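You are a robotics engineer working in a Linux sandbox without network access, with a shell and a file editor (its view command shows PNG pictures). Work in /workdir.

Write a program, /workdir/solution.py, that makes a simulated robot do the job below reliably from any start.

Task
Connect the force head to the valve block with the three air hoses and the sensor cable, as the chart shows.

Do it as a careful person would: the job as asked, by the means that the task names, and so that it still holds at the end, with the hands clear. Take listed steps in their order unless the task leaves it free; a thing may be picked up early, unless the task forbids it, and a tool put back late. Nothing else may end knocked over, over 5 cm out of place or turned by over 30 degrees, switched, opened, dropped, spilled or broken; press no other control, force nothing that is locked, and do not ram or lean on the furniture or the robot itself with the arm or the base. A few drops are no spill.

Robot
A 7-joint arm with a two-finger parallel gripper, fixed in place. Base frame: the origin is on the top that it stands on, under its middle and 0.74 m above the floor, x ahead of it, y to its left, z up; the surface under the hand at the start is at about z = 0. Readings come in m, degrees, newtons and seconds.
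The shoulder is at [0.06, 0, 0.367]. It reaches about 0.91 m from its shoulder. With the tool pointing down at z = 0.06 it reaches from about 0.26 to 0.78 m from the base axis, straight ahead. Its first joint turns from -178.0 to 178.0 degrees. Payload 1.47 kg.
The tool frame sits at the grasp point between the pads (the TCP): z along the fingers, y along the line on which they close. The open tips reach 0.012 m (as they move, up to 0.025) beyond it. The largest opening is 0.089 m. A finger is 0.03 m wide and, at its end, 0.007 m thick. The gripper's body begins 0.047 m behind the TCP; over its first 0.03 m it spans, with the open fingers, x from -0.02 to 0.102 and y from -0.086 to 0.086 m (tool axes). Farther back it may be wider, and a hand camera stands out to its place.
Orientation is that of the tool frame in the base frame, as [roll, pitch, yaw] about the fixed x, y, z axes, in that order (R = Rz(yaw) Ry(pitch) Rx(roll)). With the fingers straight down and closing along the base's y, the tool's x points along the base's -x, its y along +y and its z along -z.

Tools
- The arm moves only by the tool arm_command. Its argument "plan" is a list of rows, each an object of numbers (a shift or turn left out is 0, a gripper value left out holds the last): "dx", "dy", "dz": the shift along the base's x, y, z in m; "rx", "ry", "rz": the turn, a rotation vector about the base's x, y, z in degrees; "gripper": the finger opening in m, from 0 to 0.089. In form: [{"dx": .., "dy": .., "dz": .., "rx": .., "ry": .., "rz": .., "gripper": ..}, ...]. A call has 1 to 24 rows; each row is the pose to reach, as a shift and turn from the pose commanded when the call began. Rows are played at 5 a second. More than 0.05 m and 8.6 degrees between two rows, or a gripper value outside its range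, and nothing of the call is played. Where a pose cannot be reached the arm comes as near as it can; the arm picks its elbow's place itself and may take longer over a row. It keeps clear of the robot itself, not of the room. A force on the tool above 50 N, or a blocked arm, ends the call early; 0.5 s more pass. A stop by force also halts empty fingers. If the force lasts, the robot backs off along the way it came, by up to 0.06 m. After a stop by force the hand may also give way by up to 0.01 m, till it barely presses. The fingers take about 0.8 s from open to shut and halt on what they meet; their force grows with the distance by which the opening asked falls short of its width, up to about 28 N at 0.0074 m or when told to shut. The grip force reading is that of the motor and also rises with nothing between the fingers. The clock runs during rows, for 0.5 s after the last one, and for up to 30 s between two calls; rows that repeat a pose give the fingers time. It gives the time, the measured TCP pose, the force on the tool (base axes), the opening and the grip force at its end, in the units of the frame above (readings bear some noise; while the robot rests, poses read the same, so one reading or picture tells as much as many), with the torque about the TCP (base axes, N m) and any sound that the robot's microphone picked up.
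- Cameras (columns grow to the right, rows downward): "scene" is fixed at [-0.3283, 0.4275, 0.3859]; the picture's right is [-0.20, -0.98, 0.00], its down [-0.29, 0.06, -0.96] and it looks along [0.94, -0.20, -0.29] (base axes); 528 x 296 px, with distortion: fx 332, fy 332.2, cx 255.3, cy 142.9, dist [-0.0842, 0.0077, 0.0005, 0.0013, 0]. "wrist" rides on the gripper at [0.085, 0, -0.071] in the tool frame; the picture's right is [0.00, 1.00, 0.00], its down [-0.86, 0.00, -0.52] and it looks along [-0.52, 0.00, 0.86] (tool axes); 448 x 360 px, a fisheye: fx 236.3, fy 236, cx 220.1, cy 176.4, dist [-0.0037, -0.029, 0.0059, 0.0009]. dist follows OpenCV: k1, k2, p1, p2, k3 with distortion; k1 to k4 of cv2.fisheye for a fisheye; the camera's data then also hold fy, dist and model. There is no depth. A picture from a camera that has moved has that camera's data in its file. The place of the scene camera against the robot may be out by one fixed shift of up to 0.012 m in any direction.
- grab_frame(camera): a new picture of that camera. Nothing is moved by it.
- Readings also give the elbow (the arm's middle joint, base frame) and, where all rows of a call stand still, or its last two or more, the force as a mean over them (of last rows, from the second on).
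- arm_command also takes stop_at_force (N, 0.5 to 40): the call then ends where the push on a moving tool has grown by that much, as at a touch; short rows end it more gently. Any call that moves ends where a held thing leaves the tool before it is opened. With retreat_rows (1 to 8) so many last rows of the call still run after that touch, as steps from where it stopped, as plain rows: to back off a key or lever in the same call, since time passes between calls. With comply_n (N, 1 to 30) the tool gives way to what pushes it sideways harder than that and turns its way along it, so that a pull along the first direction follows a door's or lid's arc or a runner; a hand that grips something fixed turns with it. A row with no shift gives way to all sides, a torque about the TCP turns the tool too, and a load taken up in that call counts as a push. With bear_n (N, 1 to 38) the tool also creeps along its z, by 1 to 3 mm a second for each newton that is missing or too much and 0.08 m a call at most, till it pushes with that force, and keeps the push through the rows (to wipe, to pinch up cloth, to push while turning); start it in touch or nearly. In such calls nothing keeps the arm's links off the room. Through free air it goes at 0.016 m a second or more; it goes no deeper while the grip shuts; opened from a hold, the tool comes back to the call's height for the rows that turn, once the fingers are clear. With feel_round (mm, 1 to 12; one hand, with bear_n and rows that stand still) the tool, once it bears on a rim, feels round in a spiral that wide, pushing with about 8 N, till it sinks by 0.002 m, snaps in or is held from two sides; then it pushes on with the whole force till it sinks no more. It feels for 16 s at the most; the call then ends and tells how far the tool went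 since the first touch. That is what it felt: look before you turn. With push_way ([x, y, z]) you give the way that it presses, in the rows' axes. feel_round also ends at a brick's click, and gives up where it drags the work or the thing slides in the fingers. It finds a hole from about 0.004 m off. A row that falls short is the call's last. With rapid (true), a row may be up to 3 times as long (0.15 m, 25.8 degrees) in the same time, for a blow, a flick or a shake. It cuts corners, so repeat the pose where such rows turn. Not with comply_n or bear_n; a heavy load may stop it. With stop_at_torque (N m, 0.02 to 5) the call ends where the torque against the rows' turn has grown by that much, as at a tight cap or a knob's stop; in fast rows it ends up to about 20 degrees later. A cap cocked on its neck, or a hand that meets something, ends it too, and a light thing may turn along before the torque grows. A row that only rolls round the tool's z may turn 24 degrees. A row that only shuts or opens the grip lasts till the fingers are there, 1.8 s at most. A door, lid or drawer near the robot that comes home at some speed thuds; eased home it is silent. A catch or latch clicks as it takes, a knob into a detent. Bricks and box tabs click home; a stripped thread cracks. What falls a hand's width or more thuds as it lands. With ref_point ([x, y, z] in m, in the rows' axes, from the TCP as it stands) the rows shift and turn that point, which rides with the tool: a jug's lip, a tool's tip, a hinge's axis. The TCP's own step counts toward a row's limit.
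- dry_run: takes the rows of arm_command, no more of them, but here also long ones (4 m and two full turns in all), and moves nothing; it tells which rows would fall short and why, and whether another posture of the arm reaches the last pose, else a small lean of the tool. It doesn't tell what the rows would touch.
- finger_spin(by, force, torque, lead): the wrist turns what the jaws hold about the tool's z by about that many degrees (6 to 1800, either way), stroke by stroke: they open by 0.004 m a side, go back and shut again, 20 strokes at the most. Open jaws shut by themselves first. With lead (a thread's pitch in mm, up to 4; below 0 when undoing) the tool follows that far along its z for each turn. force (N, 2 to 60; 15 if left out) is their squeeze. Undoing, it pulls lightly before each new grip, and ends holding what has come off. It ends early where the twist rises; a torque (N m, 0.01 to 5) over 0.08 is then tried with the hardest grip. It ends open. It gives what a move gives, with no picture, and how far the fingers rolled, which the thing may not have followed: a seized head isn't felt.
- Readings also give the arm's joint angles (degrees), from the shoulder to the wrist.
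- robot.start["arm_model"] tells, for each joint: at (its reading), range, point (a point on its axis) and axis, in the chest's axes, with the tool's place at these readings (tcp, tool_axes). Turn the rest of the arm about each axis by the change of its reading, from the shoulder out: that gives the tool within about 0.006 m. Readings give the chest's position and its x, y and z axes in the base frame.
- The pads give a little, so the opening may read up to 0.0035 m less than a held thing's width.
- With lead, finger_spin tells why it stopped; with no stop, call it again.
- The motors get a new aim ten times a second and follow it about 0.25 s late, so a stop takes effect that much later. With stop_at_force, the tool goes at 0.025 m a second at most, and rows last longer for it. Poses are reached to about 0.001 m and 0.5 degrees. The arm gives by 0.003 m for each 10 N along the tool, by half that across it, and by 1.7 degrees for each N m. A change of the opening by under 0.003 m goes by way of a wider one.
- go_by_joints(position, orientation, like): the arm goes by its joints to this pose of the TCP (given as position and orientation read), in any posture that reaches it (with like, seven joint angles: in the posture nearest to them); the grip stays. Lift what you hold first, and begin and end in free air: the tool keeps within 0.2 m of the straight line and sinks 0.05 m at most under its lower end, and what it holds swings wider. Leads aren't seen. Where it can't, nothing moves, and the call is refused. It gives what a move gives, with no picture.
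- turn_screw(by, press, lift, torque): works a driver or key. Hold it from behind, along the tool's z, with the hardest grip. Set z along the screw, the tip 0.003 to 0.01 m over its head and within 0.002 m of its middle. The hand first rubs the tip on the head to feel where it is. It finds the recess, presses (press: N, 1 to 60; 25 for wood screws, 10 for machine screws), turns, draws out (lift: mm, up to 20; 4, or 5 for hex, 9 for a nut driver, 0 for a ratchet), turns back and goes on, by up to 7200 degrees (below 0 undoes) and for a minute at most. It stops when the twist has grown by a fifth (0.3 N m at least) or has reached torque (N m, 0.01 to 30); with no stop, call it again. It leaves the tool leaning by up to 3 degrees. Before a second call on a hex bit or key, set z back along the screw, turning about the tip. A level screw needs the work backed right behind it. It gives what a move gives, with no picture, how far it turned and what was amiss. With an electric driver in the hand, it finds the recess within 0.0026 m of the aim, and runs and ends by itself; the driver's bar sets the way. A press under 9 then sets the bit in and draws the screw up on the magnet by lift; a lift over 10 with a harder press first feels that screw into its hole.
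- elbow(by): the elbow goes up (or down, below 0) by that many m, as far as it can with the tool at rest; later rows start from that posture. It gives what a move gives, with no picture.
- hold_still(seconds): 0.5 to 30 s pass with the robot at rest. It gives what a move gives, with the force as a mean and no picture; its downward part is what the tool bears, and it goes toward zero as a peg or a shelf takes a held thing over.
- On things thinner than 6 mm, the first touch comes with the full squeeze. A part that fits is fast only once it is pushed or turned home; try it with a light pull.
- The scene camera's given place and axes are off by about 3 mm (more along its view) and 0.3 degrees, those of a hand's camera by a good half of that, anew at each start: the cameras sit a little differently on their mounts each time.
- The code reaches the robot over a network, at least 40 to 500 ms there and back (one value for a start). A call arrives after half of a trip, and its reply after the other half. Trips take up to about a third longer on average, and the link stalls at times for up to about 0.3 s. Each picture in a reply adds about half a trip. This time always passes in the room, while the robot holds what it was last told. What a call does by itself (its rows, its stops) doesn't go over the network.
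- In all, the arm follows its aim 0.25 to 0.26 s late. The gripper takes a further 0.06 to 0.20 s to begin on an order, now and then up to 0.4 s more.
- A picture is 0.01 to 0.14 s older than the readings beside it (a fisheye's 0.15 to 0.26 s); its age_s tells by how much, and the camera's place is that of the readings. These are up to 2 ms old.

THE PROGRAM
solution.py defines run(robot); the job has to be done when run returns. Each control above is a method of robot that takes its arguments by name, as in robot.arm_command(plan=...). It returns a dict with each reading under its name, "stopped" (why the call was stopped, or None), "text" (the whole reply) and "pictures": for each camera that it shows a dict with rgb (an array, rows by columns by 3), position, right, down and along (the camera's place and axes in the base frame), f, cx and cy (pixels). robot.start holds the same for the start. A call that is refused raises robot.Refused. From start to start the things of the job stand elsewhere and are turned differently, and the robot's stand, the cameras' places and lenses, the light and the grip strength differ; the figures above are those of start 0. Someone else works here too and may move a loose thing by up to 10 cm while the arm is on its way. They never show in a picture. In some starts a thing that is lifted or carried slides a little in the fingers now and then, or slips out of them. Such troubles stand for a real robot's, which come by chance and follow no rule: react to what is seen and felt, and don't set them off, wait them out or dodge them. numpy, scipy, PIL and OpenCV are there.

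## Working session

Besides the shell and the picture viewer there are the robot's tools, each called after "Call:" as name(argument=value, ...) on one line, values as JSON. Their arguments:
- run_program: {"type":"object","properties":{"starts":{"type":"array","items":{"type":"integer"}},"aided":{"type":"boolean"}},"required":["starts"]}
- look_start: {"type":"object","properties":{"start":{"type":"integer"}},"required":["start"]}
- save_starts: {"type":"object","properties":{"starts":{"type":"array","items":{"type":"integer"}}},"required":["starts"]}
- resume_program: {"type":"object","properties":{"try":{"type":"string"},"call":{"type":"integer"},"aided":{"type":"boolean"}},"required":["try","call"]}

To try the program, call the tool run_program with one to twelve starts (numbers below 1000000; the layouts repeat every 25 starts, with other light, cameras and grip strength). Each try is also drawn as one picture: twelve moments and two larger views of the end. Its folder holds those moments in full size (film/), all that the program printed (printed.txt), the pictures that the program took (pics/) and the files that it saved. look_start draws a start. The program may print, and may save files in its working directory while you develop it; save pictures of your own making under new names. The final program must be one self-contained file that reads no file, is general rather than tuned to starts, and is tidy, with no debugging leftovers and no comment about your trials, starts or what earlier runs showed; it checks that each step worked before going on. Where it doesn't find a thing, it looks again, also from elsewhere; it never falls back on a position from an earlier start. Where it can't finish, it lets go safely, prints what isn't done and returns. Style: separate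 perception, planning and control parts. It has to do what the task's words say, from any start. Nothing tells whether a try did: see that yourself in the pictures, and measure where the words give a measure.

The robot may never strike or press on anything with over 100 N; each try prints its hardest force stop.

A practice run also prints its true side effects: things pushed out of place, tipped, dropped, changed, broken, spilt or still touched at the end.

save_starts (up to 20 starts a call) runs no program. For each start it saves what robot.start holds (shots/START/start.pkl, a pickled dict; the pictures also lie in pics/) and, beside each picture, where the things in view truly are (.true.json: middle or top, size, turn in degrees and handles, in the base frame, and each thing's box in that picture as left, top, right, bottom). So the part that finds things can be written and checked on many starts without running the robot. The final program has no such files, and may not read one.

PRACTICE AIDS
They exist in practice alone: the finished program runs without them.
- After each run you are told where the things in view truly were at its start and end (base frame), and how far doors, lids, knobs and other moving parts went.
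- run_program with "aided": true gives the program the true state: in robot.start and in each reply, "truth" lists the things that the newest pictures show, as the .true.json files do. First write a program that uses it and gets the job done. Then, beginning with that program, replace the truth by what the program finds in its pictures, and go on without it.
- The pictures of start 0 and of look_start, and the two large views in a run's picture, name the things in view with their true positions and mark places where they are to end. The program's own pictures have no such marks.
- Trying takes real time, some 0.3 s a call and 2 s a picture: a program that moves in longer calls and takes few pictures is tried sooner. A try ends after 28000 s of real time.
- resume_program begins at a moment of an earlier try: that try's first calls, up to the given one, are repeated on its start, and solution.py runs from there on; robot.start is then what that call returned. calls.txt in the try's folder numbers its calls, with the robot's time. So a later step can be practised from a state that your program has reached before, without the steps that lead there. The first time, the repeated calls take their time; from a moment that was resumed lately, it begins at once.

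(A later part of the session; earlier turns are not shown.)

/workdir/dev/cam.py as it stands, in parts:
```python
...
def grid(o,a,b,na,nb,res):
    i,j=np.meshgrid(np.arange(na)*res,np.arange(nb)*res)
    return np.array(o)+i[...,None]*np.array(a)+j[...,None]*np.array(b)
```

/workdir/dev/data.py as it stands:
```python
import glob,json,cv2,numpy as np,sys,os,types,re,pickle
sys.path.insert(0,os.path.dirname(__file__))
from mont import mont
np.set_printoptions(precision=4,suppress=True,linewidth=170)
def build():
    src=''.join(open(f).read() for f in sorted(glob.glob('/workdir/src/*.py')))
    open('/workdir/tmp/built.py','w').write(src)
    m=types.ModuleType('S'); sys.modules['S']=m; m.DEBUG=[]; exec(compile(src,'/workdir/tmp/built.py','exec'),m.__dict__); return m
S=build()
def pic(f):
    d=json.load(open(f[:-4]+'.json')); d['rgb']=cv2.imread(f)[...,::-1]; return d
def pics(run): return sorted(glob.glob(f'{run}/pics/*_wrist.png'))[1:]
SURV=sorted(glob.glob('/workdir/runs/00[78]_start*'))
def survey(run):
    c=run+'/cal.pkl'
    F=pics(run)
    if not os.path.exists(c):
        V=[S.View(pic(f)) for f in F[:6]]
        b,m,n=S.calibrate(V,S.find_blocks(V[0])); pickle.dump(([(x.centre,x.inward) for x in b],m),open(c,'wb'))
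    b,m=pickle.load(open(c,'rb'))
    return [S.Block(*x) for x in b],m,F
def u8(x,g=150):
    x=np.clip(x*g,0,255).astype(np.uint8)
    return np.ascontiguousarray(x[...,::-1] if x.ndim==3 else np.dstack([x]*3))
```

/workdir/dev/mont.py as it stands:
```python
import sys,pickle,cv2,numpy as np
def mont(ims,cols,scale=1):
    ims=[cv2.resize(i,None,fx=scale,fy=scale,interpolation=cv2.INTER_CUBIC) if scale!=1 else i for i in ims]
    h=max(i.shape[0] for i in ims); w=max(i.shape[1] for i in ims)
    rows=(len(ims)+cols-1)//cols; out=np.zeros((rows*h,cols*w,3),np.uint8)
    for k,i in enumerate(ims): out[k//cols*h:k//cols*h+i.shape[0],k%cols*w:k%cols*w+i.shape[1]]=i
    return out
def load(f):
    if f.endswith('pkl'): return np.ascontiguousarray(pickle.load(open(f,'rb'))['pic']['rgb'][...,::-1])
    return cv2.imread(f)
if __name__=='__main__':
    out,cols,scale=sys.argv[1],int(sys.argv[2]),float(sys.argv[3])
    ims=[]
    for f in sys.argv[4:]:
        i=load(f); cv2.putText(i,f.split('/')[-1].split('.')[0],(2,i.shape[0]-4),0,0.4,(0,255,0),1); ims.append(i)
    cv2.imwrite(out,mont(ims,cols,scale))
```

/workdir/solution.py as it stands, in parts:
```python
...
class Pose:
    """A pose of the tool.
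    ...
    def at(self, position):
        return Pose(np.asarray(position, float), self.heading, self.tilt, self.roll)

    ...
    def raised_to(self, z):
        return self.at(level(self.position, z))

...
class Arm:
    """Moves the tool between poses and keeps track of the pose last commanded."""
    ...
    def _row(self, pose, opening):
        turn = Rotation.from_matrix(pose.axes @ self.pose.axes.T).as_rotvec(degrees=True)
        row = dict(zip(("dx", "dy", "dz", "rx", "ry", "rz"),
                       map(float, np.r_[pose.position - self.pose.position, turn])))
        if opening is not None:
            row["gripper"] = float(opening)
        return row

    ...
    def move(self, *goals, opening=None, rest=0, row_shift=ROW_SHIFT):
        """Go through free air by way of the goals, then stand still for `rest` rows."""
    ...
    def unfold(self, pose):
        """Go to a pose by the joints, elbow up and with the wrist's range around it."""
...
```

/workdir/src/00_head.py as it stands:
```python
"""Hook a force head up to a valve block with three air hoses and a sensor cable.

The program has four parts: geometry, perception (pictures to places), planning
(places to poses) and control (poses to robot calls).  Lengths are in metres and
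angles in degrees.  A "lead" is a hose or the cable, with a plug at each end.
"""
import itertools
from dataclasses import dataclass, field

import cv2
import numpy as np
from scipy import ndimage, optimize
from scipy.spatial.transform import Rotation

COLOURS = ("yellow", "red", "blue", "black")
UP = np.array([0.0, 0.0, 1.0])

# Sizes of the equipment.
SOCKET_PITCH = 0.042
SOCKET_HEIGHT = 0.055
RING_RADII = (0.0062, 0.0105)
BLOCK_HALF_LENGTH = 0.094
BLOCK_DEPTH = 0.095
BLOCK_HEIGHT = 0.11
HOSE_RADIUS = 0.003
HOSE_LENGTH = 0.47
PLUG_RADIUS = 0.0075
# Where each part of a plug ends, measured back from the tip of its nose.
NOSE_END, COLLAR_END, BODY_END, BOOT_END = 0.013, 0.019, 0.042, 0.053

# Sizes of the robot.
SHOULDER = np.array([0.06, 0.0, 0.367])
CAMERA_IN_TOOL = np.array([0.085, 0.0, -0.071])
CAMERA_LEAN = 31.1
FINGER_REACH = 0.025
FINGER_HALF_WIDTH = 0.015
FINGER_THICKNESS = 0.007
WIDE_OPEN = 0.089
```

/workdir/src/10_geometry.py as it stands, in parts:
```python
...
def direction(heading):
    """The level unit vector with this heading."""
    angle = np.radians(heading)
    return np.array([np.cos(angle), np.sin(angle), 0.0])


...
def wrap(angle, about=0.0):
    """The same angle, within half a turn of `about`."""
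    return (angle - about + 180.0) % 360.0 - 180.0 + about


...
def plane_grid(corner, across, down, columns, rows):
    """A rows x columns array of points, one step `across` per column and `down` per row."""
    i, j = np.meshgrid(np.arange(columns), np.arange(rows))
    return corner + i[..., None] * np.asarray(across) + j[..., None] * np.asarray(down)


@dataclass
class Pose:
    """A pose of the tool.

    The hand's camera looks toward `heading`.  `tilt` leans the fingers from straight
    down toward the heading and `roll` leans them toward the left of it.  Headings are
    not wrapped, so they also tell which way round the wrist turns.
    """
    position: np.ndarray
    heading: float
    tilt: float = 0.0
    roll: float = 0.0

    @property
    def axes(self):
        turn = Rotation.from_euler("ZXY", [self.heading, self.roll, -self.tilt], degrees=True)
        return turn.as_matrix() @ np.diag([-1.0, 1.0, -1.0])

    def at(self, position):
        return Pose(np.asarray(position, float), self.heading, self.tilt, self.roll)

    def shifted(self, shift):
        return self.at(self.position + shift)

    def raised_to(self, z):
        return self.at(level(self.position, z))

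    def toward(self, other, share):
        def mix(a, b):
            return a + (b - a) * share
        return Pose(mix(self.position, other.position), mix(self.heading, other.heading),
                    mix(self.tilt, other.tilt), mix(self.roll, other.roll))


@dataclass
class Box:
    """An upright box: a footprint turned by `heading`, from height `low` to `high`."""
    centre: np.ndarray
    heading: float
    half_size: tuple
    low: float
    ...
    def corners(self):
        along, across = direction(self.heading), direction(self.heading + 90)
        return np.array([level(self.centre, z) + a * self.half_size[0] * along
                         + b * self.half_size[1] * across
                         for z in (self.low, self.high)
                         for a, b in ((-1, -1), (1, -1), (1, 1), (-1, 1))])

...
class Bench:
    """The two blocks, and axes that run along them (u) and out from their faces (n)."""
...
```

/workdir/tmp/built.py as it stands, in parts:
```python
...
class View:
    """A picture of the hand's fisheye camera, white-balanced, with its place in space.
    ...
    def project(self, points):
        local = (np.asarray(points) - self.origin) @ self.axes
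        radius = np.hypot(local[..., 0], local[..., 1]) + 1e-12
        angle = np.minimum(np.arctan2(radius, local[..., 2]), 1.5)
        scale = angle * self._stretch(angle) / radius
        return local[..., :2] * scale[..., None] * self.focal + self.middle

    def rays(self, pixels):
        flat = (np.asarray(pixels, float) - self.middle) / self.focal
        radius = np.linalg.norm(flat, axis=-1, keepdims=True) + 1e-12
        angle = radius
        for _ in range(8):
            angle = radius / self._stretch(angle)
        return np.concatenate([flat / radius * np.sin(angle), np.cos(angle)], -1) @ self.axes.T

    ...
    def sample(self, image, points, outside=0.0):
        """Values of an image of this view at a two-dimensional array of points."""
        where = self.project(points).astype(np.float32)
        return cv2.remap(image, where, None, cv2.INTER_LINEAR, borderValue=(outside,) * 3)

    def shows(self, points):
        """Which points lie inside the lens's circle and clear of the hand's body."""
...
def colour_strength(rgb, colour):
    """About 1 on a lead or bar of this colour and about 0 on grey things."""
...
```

View /workdir/tmp/m.png

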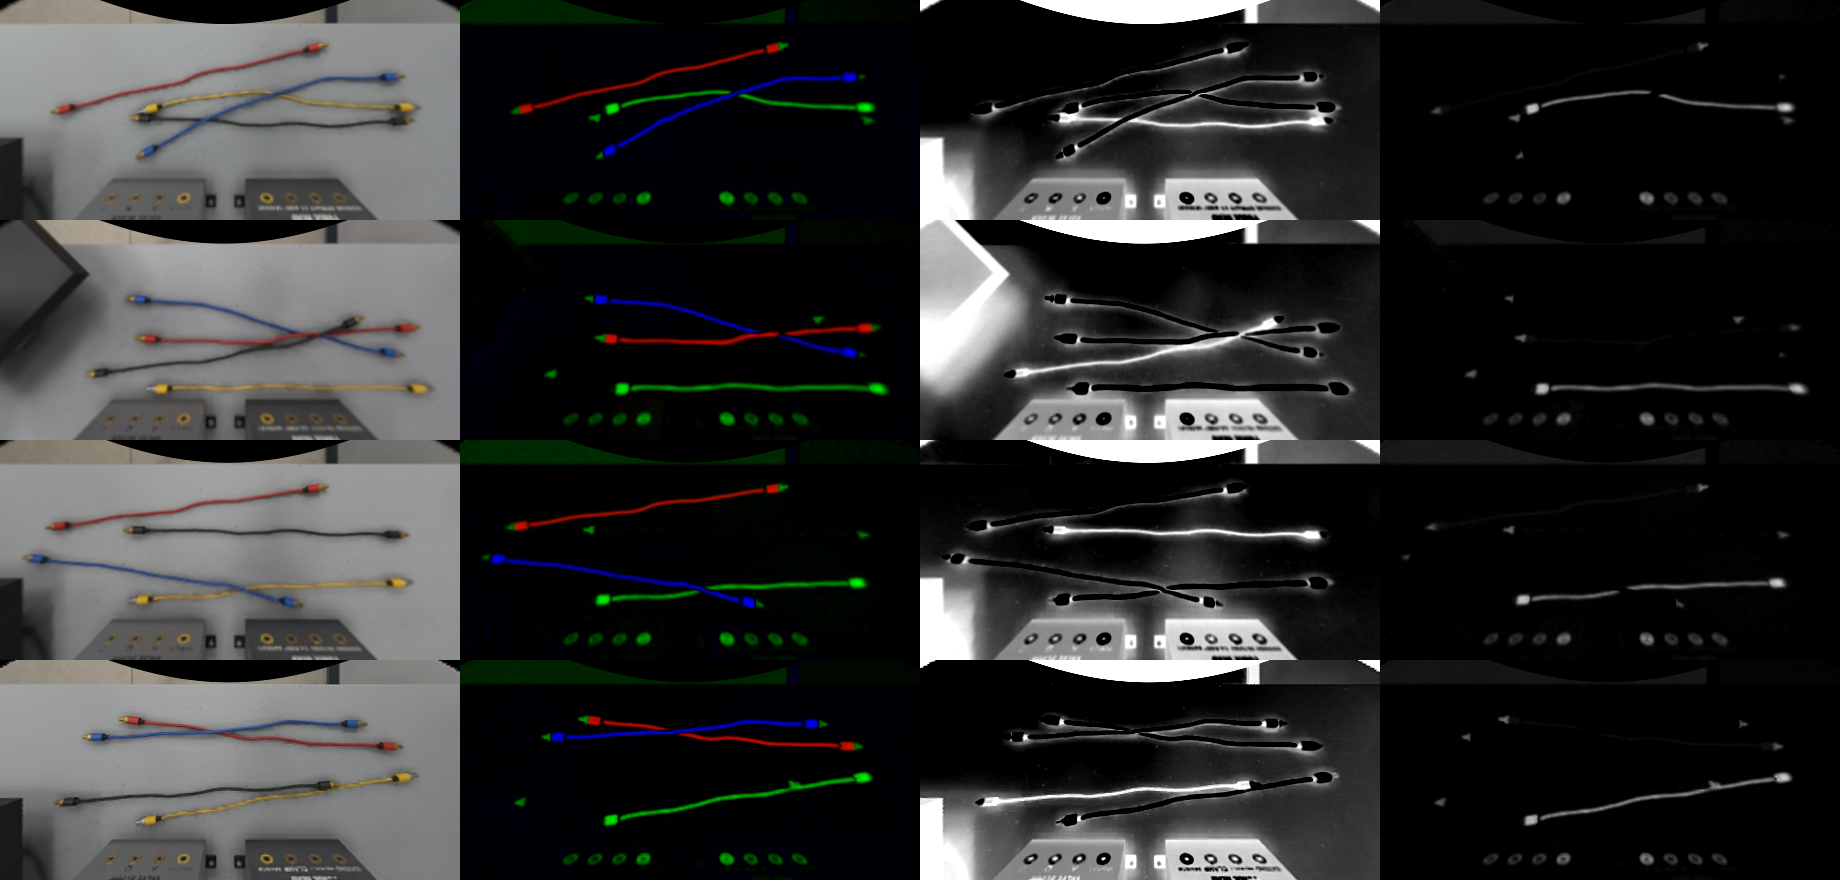

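```bash
cd /workdir && cat > src/23_leads.py <<'E'


# ---- Plugs and hoses -------------------------------------------------------

def materials(rgb):
    """How well each pixel fits each lead's colour, brass and steel, from 0 to 1."""
    fits = {colour: 1.15 * colour_strength(rgb, colour) for colour in ("red", "blue", "yellow")}
    fits["black"] = (0.74 - rgb.max(-1) - 2.0 * np.maximum(np.ptp(rgb, axis=-1) - 0.08, 0)) / 0.42
    fits["brass"] = 1.5 * fits["yellow"]
    fits["steel"] = 0.55 * (1 - fits["yellow"])
    return {name: np.clip(fit, 0, 1).astype(np.float32) for name, fit in fits.items()}


def outline(view, clouds):
    """The mask of the pixels that these convex clouds of points cover."""
    mask = np.zeros(view.rgb.shape[:2], np.uint8)
    for cloud in clouds:
        shares = np.linspace(0, 1, 7)[:, None, None, None]
        points = (cloud[:, None] * shares + cloud[None] * (1 - shares)).reshape(-1, 3)
        points = points[(points - view.origin) @ view.axes[:, 2] > 0]
        if len(points):
            cv2.fillConvexPoly(mask, cv2.convexHull(view.project(points).round().astype(np.int32)), 1)
    return mask > 0


class PlugFit:
    """Matches the shape of a plug to the pixels of a view around a first guess."""

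    def __init__(self, view, fits, usable, guess, reach):
        self.view = view
        middle = guess.point(BOOT_END / 2)
        self.pixel_size = np.linalg.norm(middle - view.origin) / view.focal[0]
        rows, columns = np.nonzero(usable)
        pixels = np.column_stack([columns, rows])
        near = np.linalg.norm(pixels - view.project(middle), axis=1) < reach / self.pixel_size
        self.rays = view.rays(pixels[near])
        metal = "steel" if guess.colour == "yellow" else "brass"
        self.parts = [(0.0, NOSE_END, NOSE_RADIUS), (NOSE_END, COLLAR_END, PLUG_RADIUS),
                      (COLLAR_END, BODY_END, PLUG_RADIUS), (BODY_END, BOOT_END, BOOT_RADIUS),
                      (BOOT_END, BOOT_END + 0.008, HOSE_RADIUS)]
        self.fits = np.array([fits[name][rows[near], columns[near]]
                              for name in (metal, metal, guess.colour, "black", guess.colour)])

    def cover(self, plug):
        """How much of each pixel shows each of the plug's parts."""
        back, eye = -plug.axis, self.view.origin - plug.tip
        slope = self.rays @ back
        sine = np.sqrt(np.maximum(1 - slope ** 2, 1e-6))
        miss = np.abs(self.rays @ np.cross(back, eye)) / sine
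        station = (eye @ back - slope * (self.rays @ eye)) / sine ** 2
        covers, free = np.zeros(self.fits.shape), 1.0
        for k in np.argsort([abs(start + end - 2 * eye @ back) for start, end, _ in self.parts]):
            start, end, radius = self.parts[k]
            bulge = np.sqrt(np.maximum(radius ** 2 - miss ** 2, 0)) * np.abs(slope)
            margins = np.array([radius - miss, np.minimum(station - start, end - station) * sine + bulge])
            covers[k] = np.minimum(np.clip(0.5 + margins / (1.5 * self.pixel_size), 0, 1).prod(0), free)
            free = free - covers[k]
        return covers

    def score(self, plug):
        """About 1 where all of a plug's outline matches, and below 0 where none does."""
        return np.sum(self.cover(plug) * (2 * self.fits - 1)) * self.pixel_size ** 2 / PLUG_AREA

    def shares(self, plug):
        """How well the pixels of the plug's metal, body and boot match, each from 0 to 1."""
        cover = self.cover(plug)
        return [np.sum(cover[k] * self.fits[k]) / (np.sum(cover[k]) + 3.0) for k in (slice(2), 2, 3)]

    def best(self, plug_of, steps, spreads=np.inf):
        """The best match among plug_of(values), starting from values of zero."""
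        def cost(values):
            return 0.01 * np.sum((values / spreads) ** 2) - self.score(plug_of(values))
        simplex = np.vstack([np.zeros(len(steps)), np.diag(steps)])
        values = optimize.minimize(cost, simplex[0], method="Nelder-Mead", options={
            "initial_simplex": simplex, "xatol": np.inf, "fatol": 2e-4}).x
        return plug_of(values)


class TableMap:
    """What one view shows of the table in front of the blocks, mapped from above."""

    CELL = 0.0015

    def __init__(self, view, bench, hand_parts):
        self.view, self.bench = view, bench
        solids = [box.corners() for box in bench.obstacles] + hand_parts
        rows, columns = view.rgb.shape[:2]
        pixels = plane_grid(np.zeros(2), (1, 0), (0, 1), columns, rows)
        self.usable = view.shows(view.origin + view.rays(pixels)) & ~outline(view, solids)
        self.fits = materials(view.rgb / self._light()[..., None])
        self.corner = bench.point(-0.48, 0.40, PLUG_RADIUS)
        self.grid = plane_grid(self.corner, self.CELL * bench.along, -self.CELL * bench.outward, 660, 330)
        self.seen = view.sample(self.usable.astype(np.float32), self.grid) > 0.99
        self.maps = {colour: view.sample(self.fits[colour], self.grid) * self.seen for colour in COLOURS}

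    def _light(self):
        """The brightness of the bare table at each pixel, shadows included."""
        size = 2 * round(0.018 * self.view.focal[0] / self.view.origin[2]) + 1
        bright = cv2.GaussianBlur(self.view.rgb.min(-1), (0, 0), 1.0)
        closed = cv2.morphologyEx(bright, cv2.MORPH_CLOSE, np.ones((size, size), np.uint8))
        return np.clip(cv2.blur(closed, (size // 2, size // 2)), 0.45, 1.3)

    def read(self, image, points):
        """Values of a map at these points."""
        offset = points - self.corner
        cells = np.stack([-offset @ self.bench.outward, offset @ self.bench.along]) / self.CELL
        return ndimage.map_coordinates(image, cells, order=1, output=np.float32)

    def find_plugs(self, colour):
        """The plugs of this colour that lie on the table, the best match first."""
        blobs = cv2.GaussianBlur(self.maps[colour], (0, 0), 0.005 / self.CELL)
        plugs = []
        for _ in range(6):
            peak = np.unravel_index(np.argmax(blobs), blobs.shape)
            if blobs[peak] < 0.45:
                break
            middle = self.grid[peak]
            blobs[np.linalg.norm(self.grid - middle, axis=-1) < 0.022] = 0
            plug = self._plug_near(colour, middle)
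            if plug and all(np.linalg.norm(plug.middle - other.middle) > 0.013 for other in plugs):
                plugs.append(plug)
        return sorted(plugs, key=lambda plug: -plug.score)

    def _plug_near(self, colour, middle):
        def lying(place, heading):
            return Plug(colour, place + BODY_MIDDLE * direction(heading), wrap(heading))
        fit = PlugFit(self.view, self.fits, self.usable, lying(middle, 0), 0.05)
        guess = max((lying(middle + shift * direction(heading), heading)
                     for heading in range(0, 360, 15) for shift in (0, 0.004)), key=fit.score)
        plug = fit.best(lambda v: lying(guess.middle + [v[0], v[1], 0], guess.heading + v[2]),
                        (0.002, 0.002, 8.0))
        plug.score, plug.shares = fit.score(plug), fit.shares(plug)
        return plug
E
python - <<'E'
import re
p='/workdir/src/00_head.py'; s=open(p).read()
s=s.replace("PLUG_RADIUS = 0.0075\n","NOSE_RADIUS, PLUG_RADIUS, BOOT_RADIUS = 0.0035, 0.0075, 0.0046\nPLUG_AREA = 0.00065\n")
s=s.replace("0.042, 0.053\n","0.042, 0.053\nBODY_MIDDLE = (COLLAR_END + BODY_END) / 2\n")
open(p,'w').write(s)
p='/workdir/src/10_geometry.py'; s=open(p).read()
s=s.replace('''@dataclass
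class Box:''','''@dataclass
class Plug:
    """A plug whose nose points toward `heading`, and upward by `pitch`."""
    colour: str
    tip: np.ndarray
    heading: float
    pitch: float = 0.0
    score: float = 0.0

    @property
    def axis(self):
        pitch = np.radians(self.pitch)
        return np.cos(pitch) * direction(self.heading) + np.sin(pitch) * UP

    def point(self, behind_tip):
        return self.tip - behind_tip * self.axis

    @property
    def middle(self):
        return self.point(BODY_MIDDLE)


def hand_parts(opening):
    """The hand as convex clouds of points in the tool's frame."""
    def slab(*levels):
        return np.array([(x, y, z) for xs, ys, z in levels for x in xs for y in ys])
    parts = []
    for side in (-1, 1):
        def across(thickness):
            return side * opening / 2, side * (opening / 2 + thickness)
        narrow, wide = (-FINGER_HALF_WIDTH, FINGER_HALF_WIDTH), (-0.024, 0.024)
        parts += [slab((narrow, across(FINGER_THICKNESS), FINGER_REACH), (narrow, across(0.016), 0.0),
                       (narrow, across(0.016), -0.015)),
                  slab((narrow, across(0.016), -0.015), (narrow, across(0.041), -0.028),
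                       (wide, across(0.053), -0.04), (wide, across(0.053), -0.065))]
    body, camera = ((-0.03, 0.03), (-0.066, 0.066)), ((0.0, 0.102), (-0.02, 0.02))
    return parts + [slab((*body, -0.06), (*body, -0.14)), slab((*camera, -0.047), (*camera, -0.1))]


@dataclass
class Box:''')
open(p,'w').write(s)
E
cat >> dev/data.py <<'E'
def truth(start):
    return json.load(open(f'/workdir/shots/{start}/pics/000_scene.true.json'))['things']
def toolpose(v):
    """tool position/axes from a view's given camera"""
    l=np.radians(S.CAMERA_LEAN)
    C=np.array([[0,1,0],[-np.cos(l),0,-np.sin(l)],[-np.sin(l),0,np.cos(l)]]).T
    A=v.given_axes@C.T
    return v.given_origin-A@S.CAMERA_IN_TOOL,A
def handparts(v,w):
    p,A=toolpose(v); return [p+c@A.T for c in S.hand_parts(w)[:4]]
def drawplug(im,v,p,sc=1,col=(0,255,0)):
    a,b=(v.project(np.array([p.tip,p.point(0.053)]))+.5)*sc-.5
    cv2.line(im,tuple((a*16).astype(int)),tuple((b*16).astype(int)),col,1,cv2.LINE_AA,4); cv2.circle(im,tuple((a*16).astype(int)),32,col,1,cv2.LINE_AA,4)
E
cat > dev/t_plug.py <<'E'
from data import *
import time
out=[]
for run in SURV:
    b,m,F=survey(run); bench=S.Bench(b); T=truth(run.split('start')[1])
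    v=S.View(pic(F[7]),m); t0=time.time()
    M=S.TableMap(v,bench,handparts(v,0.089))
    im=u8(v.rgb*(0.6+0.4*M.usable[...,None]))
    for c in S.COLOURS:
        TT=[t for t in T if t['name'].startswith(c) and 'size' in t]
        s=''
        for p in M.find_plugs(c):
            e=min(((p.point(0.026)-t['centre'])*1000 for t in TT),key=np.linalg.norm)
            ok=np.linalg.norm(e)<12
            s+=' %s%.2f %s %s |'%('' if ok else '**',p.score,np.round(p.shares,2),e[:2].round(0) if ok else '')
            drawplug(im,v,p,1,(0,255,0) if ok else (255,0,255))
        print(run[-7:],c,s)
    print(time.time()-t0)
    out.append(im)
cv2.imwrite('/workdir/tmp/m.png',mont(out,4,1))
E
cd dev && python t_plug.py
```

```text
start15 yellow  0.41 [0.52 0.78 0.87] [3. 7.] | 0.22 [0.5  0.69 0.53] [-3.  3.] |
start15 red  0.30 [0.66 0.67 0.43] [-2. -0.] | 0.11 [0.46 0.62 0.3 ] [ 2. -0.] |
start15 blue  0.32 [0.44 0.78 0.34] [-0.  1.] | 0.18 [0.2  0.76 0.29] [-2.  0.] | **-0.32 [0.   0.49 0.24]  | **-0.36 [0.   0.44 0.47]  | **-0.41 [0.   0.44 0.  ]  |
start15 black  0.57 [0.71 0.79 0.75] [2. 0.] | 0.39 [0.51 0.75 0.57] [-6. -0.] | **0.35 [0.   0.78 0.78]  | **0.21 [0.   0.72 0.76]  | **0.18 [0.   0.62 0.76]  | **-0.36 [0.   0.4  0.46]  |
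1.296159029006958
_start8 yellow  0.36 [0.73 0.79 0.  ] [-9. -4.] | 0.15 [0.45 0.69 0.23] [ 0. -1.] |
_start8 red  0.33 [0.73 0.67 0.42] [2. 0.] | 0.08 [0.43 0.66 0.11] [-1. -2.] |
_start8 blue  0.36 [0.6  0.71 0.48] [1. 0.] | 0.15 [0.23 0.74 0.26] [ 0. -2.] |
_start8 black  0.51 [0.66 0.75 0.69] [2. 2.] | 0.48 [0.54 0.77 0.64] [-3. -3.] | **0.24 [0.71 0.48 0.64]  | **0.22 [0.   0.63 0.81]  | **0.20 [0.   0.57 0.81]  | **0.02 [0.   0.73 0.58]  |
0.9054784774780273
start10 yellow  0.35 [0.46 0.82 0.39] [-1.  0.] | 0.28 [0.43 0.81 0.22] [-0.  1.] |
start10 red  0.34 [0.72 0.66 0.45] [1. 1.] | 0.19 [0.52 0.67 0.25] [-3. -1.] |
start10 blue  0.43 [0.5  0.81 0.44] [-2.  1.] | 0.23 [0.38 0.7  0.41] [-1.  1.] | **-0.24 [0.62 0.39 0.  ]  |
start10 black  0.47 [0.57 0.75 0.67] [3. 1.] | 0.41 [0.72 0.7  0.55] [-5. -0.] | **0.37 [0.   0.77 0.8 ]  | **0.25 [0.   0.75 0.84]  | **0.22 [0.   0.65 0.83]  |
1.068274736404419
start11 yellow  0.28 [0.51 0.81 0.  ] [-2.  6.] | **0.15 [0.48 0.74 0.  ]  |
start11 red  0.33 [0.66 0.72 0.3 ] [ 2. -1.] | 0.08 [0.37 0.68 0.07] [-0. -3.] | **-0.30 [0.02 0.47 0.64]  | **-0.41 [0.   0.41 0.54]  | **-0.44 [0.01 0.44 0.  ]  |
start11 blue  0.39 [0.5  0.78 0.46] [ 1. -2.] | 0.09 [0.14 0.76 0.1 ] [-1. -2.] |
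start11 black  0.54 [0.55 0.8  0.69] [ 1. -4.] | 0.40 [0.59 0.71 0.62] [2. 2.] | **0.39 [0.   0.78 0.8 ]  | **0.20 [0.   0.69 0.77]  | **0.13 [0.   0.53 0.7 ]  | **-0.12 [0.01 0.51 0.67]  |
1.2781121730804443
start13 yellow  0.26 [0.49 0.77 0.22] [-1.  1.] | **0.13 [0.5  0.72 0.  ]  |
start13 red  0.27 [0.61 0.7  0.27] [-3.  1.] | 0.06 [0.38 0.65 0.13] [2. 1.] |
start13 blue  0.35 [0.53 0.77 0.32] [-1. -0.] | 0.11 [0.35 0.63 0.35] [ 1. -1.] | **-0.39 [0.   0.41 0.38]  | **-0.42 [0.   0.47 0.  ]  | **-0.44 [0.   0.46 0.01]  |
start13 black  0.43 [0.56 0.75 0.6 ] [-4.  0.] | **0.34 [0.   0.76 0.78]  | 0.29 [0.63 0.64 0.53] [ 4. -0.] | **0.22 [0.  0.7 0.8]  | **0.21 [0.   0.71 0.8 ]  |
1.0674264430999756
start14 yellow  0.29 [0.46 0.82 0.17] [-0. -2.] | 0.19 [0.41 0.75 0.17] [ 1. -2.] |
start14 red  0.36 [0.67 0.68 0.49] [-2. -1.] | 0.16 [0.45 0.65 0.34] [ 2. -1.] |
start14 blue  0.33 [0.41 0.82 0.25] [-2. -2.] | 0.16 [0.25 0.73 0.28] [ 0. -2.] | **-0.17 [0.51 0.41 0.  ]  | **-0.37 [0.44 0.4  0.  ]  | **-0.40 [0.   0.39 0.  ]  |
start14 black  0.61 [0.7  0.79 0.74] [ 3. -2.] | **0.56 [0.47 0.85 0.73]  | **0.45 [0.   0.84 0.84]  | **0.22 [0.   0.68 0.79]  | **0.21 [0.   0.72 0.77]  |
1.2384798526763916
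start18 yellow  **0.30 [0.49 0.83 0.  ]  | 0.19 [0.41 0.76 0.15] [ 2. -1.] |
start18 red  0.32 [0.65 0.73 0.28] [-1. -1.] | 0.12 [0.53 0.59 0.31] [ 2. -1.] |
start18 blue  0.36 [0.44 0.78 0.43] [ 0. -1.] | 0.24 [0.43 0.67 0.49] [ 1. -0.] | **-0.45 [0.  0.4 0. ]  |
start18 black  0.39 [0.63 0.68 0.63] [ 4. -2.] | 0.38 [0.63 0.71 0.53] [-3. -0.] | **0.20 [0.   0.73 0.74]  | **0.13 [0.   0.8  0.69]  |
0.8227841854095459
start19 yellow  0.33 [0.47 0.79 0.4 ] [2. 0.] | 0.25 [0.42 0.79 0.22] [ 0. -0.] | **-0.06 [0.47 0.54 0.  ]  |
start19 red  0.46 [0.85 0.75 0.27] [-1. -1.] | 0.14 [0.48 0.6  0.38] [ 2. -0.] | **-0.37 [0.02 0.45 0.38]  |
start19 blue  0.43 [0.52 0.81 0.38] [ 1. -0.] | 0.19 [0.37 0.67 0.38] [ 2. -0.] | **-0.19 [0.   0.41 0.04]  | **-0.29 [0.   0.48 0.49]  | **-0.38 [0.   0.49 0.03]  | **-0.43 [0.   0.45 0.01]  |
start19 black  0.59 [0.56 0.83 0.73] [-3.  0.] | 0.46 [0.69 0.71 0.69] [4. 0.] | **0.36 [0.   0.79 0.81]  | **0.26 [0.   0.81 0.84]  | **0.23 [0.   0.7  0.84]  | **0.16 [0.56 0.51 0.66]  |
1.3747093677520752
start23 yellow  **0.35 [0.72 0.79 0.  ]  | 0.27 [0.47 0.74 0.37] [1. 0.] |
start23 red  0.34 [0.57 0.72 0.47] [-1.  0.] | 0.11 [0.46 0.59 0.39] [ 4. -0.] |
start23 blue  0.38 [0.56 0.76 0.43] [ 2. -0.] | 0.14 [0.16 0.77 0.13] [ 1. -0.] | **-0.04 [0.84 0.38 0.  ]  | **-0.27 [0.49 0.43 0.  ]  | **-0.27 [0.58 0.41 0.  ]  | **-0.34 [0.18 0.43 0.11]  |
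start23 black  0.54 [0.42 0.86 0.74] [-3. -0.] | 0.50 [0.65 0.77 0.64] [4. 3.] | **0.39 [0.   0.81 0.81]  | **0.22 [0.   0.71 0.81]  | **0.21 [0.   0.72 0.81]  |
1.263932228088379
_start9 yellow  0.38 [0.46 0.84 0.36] [1. 0.] | 0.33 [0.42 0.8  0.31] [1. 1.] | **0.03 [0.48 0.46 0.59]  |
_start9 red  0.40 [0.74 0.68 0.48] [ 2. -0.] | 0.29 [0.53 0.7  0.42] [0. 1.] |
_start9 blue  0.45 [0.49 0.8  0.51] [-0.  1.] | 0.42 [0.57 0.75 0.56] [1. 0.] | **-0.37 [0.   0.44 0.  ]  | **-0.38 [0.   0.44 0.05]  | **-0.38 [0.   0.44 0.  ]  | **-0.42 [0.   0.44 0.02]  |
_start9 black  0.66 [0.81 0.77 0.71] [-3.  0.] | 0.45 [0.6  0.72 0.65] [4. 0.] | **0.26 [0.   0.76 0.83]  | **0.25 [0.   0.76 0.86]  | **0.14 [0.   0.79 0.7 ]  |
1.200559377670288
```

View /workdir/tmp/m.png

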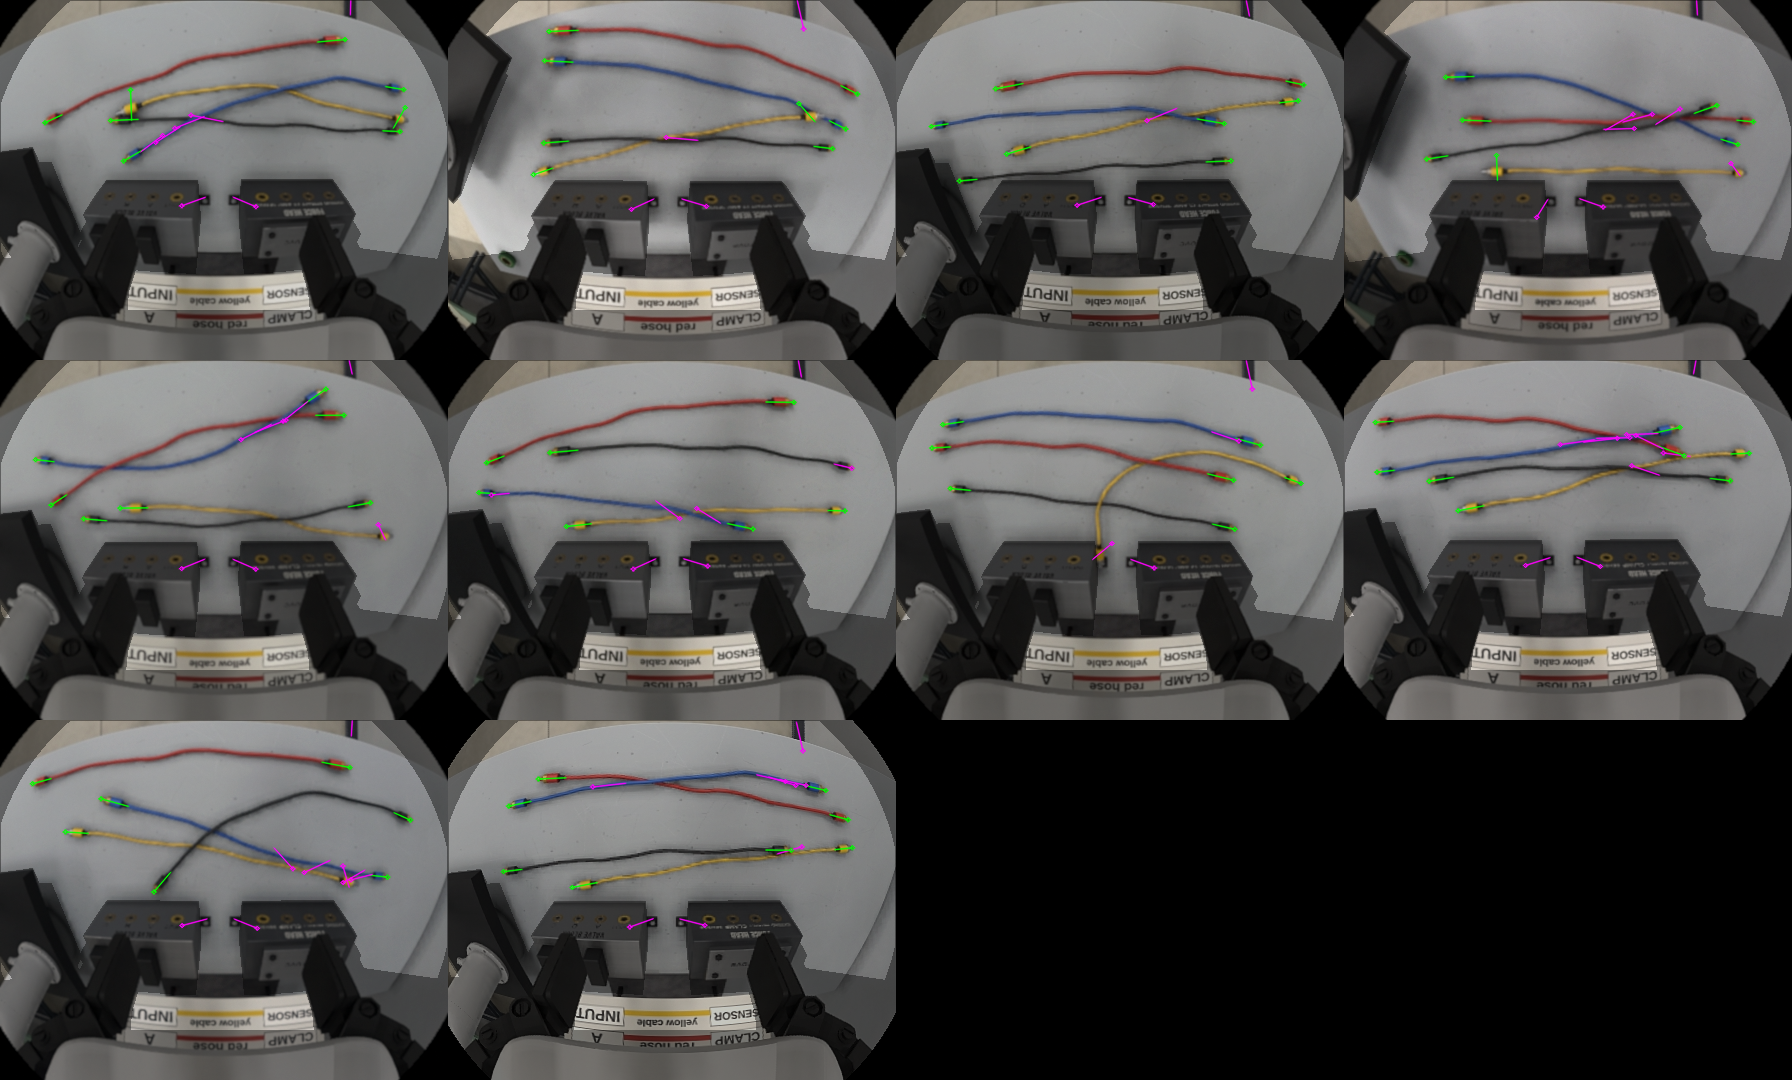

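```bash
cd /workdir && cat > dev/exp_main.py <<'E'

def run(robot):
    arm = Arm(robot)
    park = np.array([0.38, 0.28, 0.42])
    arm.move(arm.pose.raised_to(0.43), arm.pose.at(park))
    arm.unfold(Pose(park, -75))
    P=lambda x,y,z,h,t=0,r=0: Pose(np.array([x,y,z],float),h,t,r)
    arm.move(P(0.475,0.255,0.30,-90))
    print(arm.reading['joint angles'], [(j['range']) for j in robot.start['arm_model']['joints']] if 'joints' in robot.start['arm_model'] else robot.start['arm_model'])
    def ok(x,y,h):
        rows=[arm._row(p,0.03) for p in (P(x,y,0.16,h),P(x,y,0.025,h))]
        r=robot.dry_run(plan=rows)
        if 'every row is in reach' in r['text']: return '.'
        t=r['text']; open('dry.txt','a').write(f'{x} {y} {h} {t}\n')
        return 'B' if 'body' in t else 'S' if 'stretched' in t else 'J'
    for y in (0.14,0.18,0.22,0.26,0.30,0.36,0.42):
        print('y',y,'  '.join('%.2f:'%x+''.join(ok(x,y,h) for h in (-250,-215,-180,-135,-90,0)) for x in (0.12,0.16,0.19,0.22,0.26)))
    for b in (10,25):
        for r in (0.55,0.62,0.67,0.70,0.72,0.74):
            print('b',b,'r',r,''.join(ok(0.06+r*np.cos(np.radians(b)),r*np.sin(np.radians(b)),b+d) for d in (-90,-10,0,10,20,30,45,60)))
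    for h in (0,15,30,45,60):
        try:
            arm.move(P(0.70,0.22,0.16,h)); arm.move(P(0.70,0.22,0.05,h),rest=2)
        except Trouble as e: print(e)
        print(h,arm.reading['joint angles'],arm.reading['elbow'])
        arm.move(P(0.70,0.22,0.16,h))
    arm.move(P(0.475,0.255,0.30,-90)); print(arm.reading['joint angles'],arm.reading['elbow'])
E
cat src/*.py dev/exp_main.py > solution.py
```

```text
(no output)
```

Call:
run_program(starts=[0], aided=true)

```text
start 0: the program ran to its end; ended at 51 s after 325 calls; force stops 0; side effects: none; picture: runs/010_start0/film.png
truly, at the start (base frame, m): red air hose middle [0.57, 0.325, 0.004]; red coupling middle [0.828, 0.304, 0.007], turned 82.0 degrees; red coupling middle [0.313, 0.345, 0.007], turned 81.0 degrees; blue air hose middle [0.453, 0.208, 0.005]; blue coupling middle [0.705, 0.161, 0.007], turned 84.0 degrees; blue coupling middle [0.206, 0.279, 0.007], turned 75.0 degrees; yellow sensor cable middle [0.565, 0.246, 0.004]; yellow connector middle [0.823, 0.248, 0.007], turned 88.0 degrees; yellow connector middle [0.307, 0.239, 0.008], turned -176.0 degrees; black air hose middle [0.421, 0.212, 0.004]; black coupling middle [0.677, 0.227, 0.007], turned 84.0 degrees; black coupling middle [0.164, 0.195, 0.007], turned 84.0 degrees
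truly, at the end (base frame, m): red air hose middle [0.57, 0.325, 0.004]; red coupling middle [0.828, 0.304, 0.007], turned 82.0 degrees; red coupling middle [0.313, 0.345, 0.007], turned 81.0 degrees; blue air hose middle [0.453, 0.208, 0.005]; blue coupling middle [0.705, 0.161, 0.007], turned 84.0 degrees; blue coupling middle [0.206, 0.279, 0.007], turned 75.0 degrees; yellow sensor cable middle [0.565, 0.246, 0.004]; yellow connector middle [0.823, 0.248, 0.007], turned 88.0 degrees; yellow connector middle [0.307, 0.239, 0.008], turned -176.0 degrees; black air hose middle [0.421, 0.212, 0.004]; black coupling middle [0.677, 0.227, 0.007], turned 84.0 degrees; black coupling middle [0.164, 0.195, 0.007], turned 84.0 degrees
[37.0, 5.5, -5.7, 115.1, 0.6, 59.6, -59.0] {'at': [66.9, -36.6, -35.62, 131.08, -20.59, 80.67, -139.54], 'range': [[-175.0, 175.0], [-116.0, 118.0], [-175.0, 175.0], [-3.0, 181.0], [-175.0, 175.0], [-95.0, 178.0], [-175.0, 175.0]], 'point': [[0.06, 0.0, 0.0], [0.06, 0.0, 0.0], [-0.0085, -0.1607, 0.2353], [0.033, -0.1412, 0.2607], [0.3167, 0.0651, 0.2768], [0.3167, 0.0651, 0.2768], [0.3745, 0.1145, 0.1798]], 'axis': [[0.0, 0.0, 1.0], [-0.9198, 0.3923, 0.0], [-0.2339, -0.5484, 0.8028], [-0.5643, 0.749, 0.3472], [0.7505, 0.6406, -0.1621], [-0.6492, 0.7606, 0.0001], [-0.0001, 0.0001, -1.0]], 'slides': [False, False, False, False, False, False, False], 'tcp': [0.3745, 0.1145, 0.03], 'tool_axes': [[-1.0, -0.0004, 0.0001], [-0.0004, 1.0, 0.0001], [-0.0001, 0.0001, -1.0]]}
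y 0.14 0.12:JJJJJJ  0.16:BBBBBB  0.19:BBBBBB  0.22:B...BB  0.26:......
y 0.18 0.12:BBBBBB  0.16:BBBBBB  0.19:BB.BBB  0.22:B...BB  0.26:......
y 0.22 0.12:BBBBBB  0.16:BBBBBB  0.19:BB..BB  0.22:B...BB  0.26:......
y 0.26 0.12:BBBB.B  0.16:.B...B  0.19:.B....  0.22:......  0.26:......
y 0.3 0.12:..B..B  0.16:......  0.19:......  0.22:......  0.26:......
y 0.36 0.12:......  0.16:......  0.19:......  0.22:......  0.26:......
y 0.42 0.12:......  0.16:......  0.19:......  0.22:......  0.26:......
b 10 r 0.55 ......JJ
b 10 r 0.62 ......JJ
b 10 r 0.67 .....JJJ
b 10 r 0.7 ....JJJJ
b 10 r 0.72 ...JJJJJ
b 10 r 0.74 SSJJJJJJ
b 25 r 0.55 ......JJ
b 25 r 0.62 ......JJ
b 25 r 0.67 .....JJJ
b 25 r 0.7 ....JJJJ
b 25 r 0.72 ...JJJJJ
b 25 r 0.74 SSSJJJJJ
0 [16.6, 63.1, 3.8, 66.1, -4.2, 50.7, -159.0] [0.3331, 0.0851, 0.4563]
15 [15.4, 63.5, 6.0, 65.5, -6.9, 51.3, -172.6] [0.3355, 0.082, 0.4469]
30 [0.1, 69.7, 33.5, 62.1, -37.8, 58.2, -174.7] [0.3511, 0.0292, 0.4285]
45 [-15.9, 96.6, 88.2, 62.3, -95.2, 85.4, -175.1] [0.3528, -0.0294, 0.3332]
60 [-15.6, 93.3, 82.9, 62.0, -89.8, 82.2, -175.1] [0.3563, -0.0304, 0.3442]
[-40.0, 63.7, 101.7, 110.7, -61.5, 90.8, 1.9] [0.2908, -0.1237, 0.5082]
```

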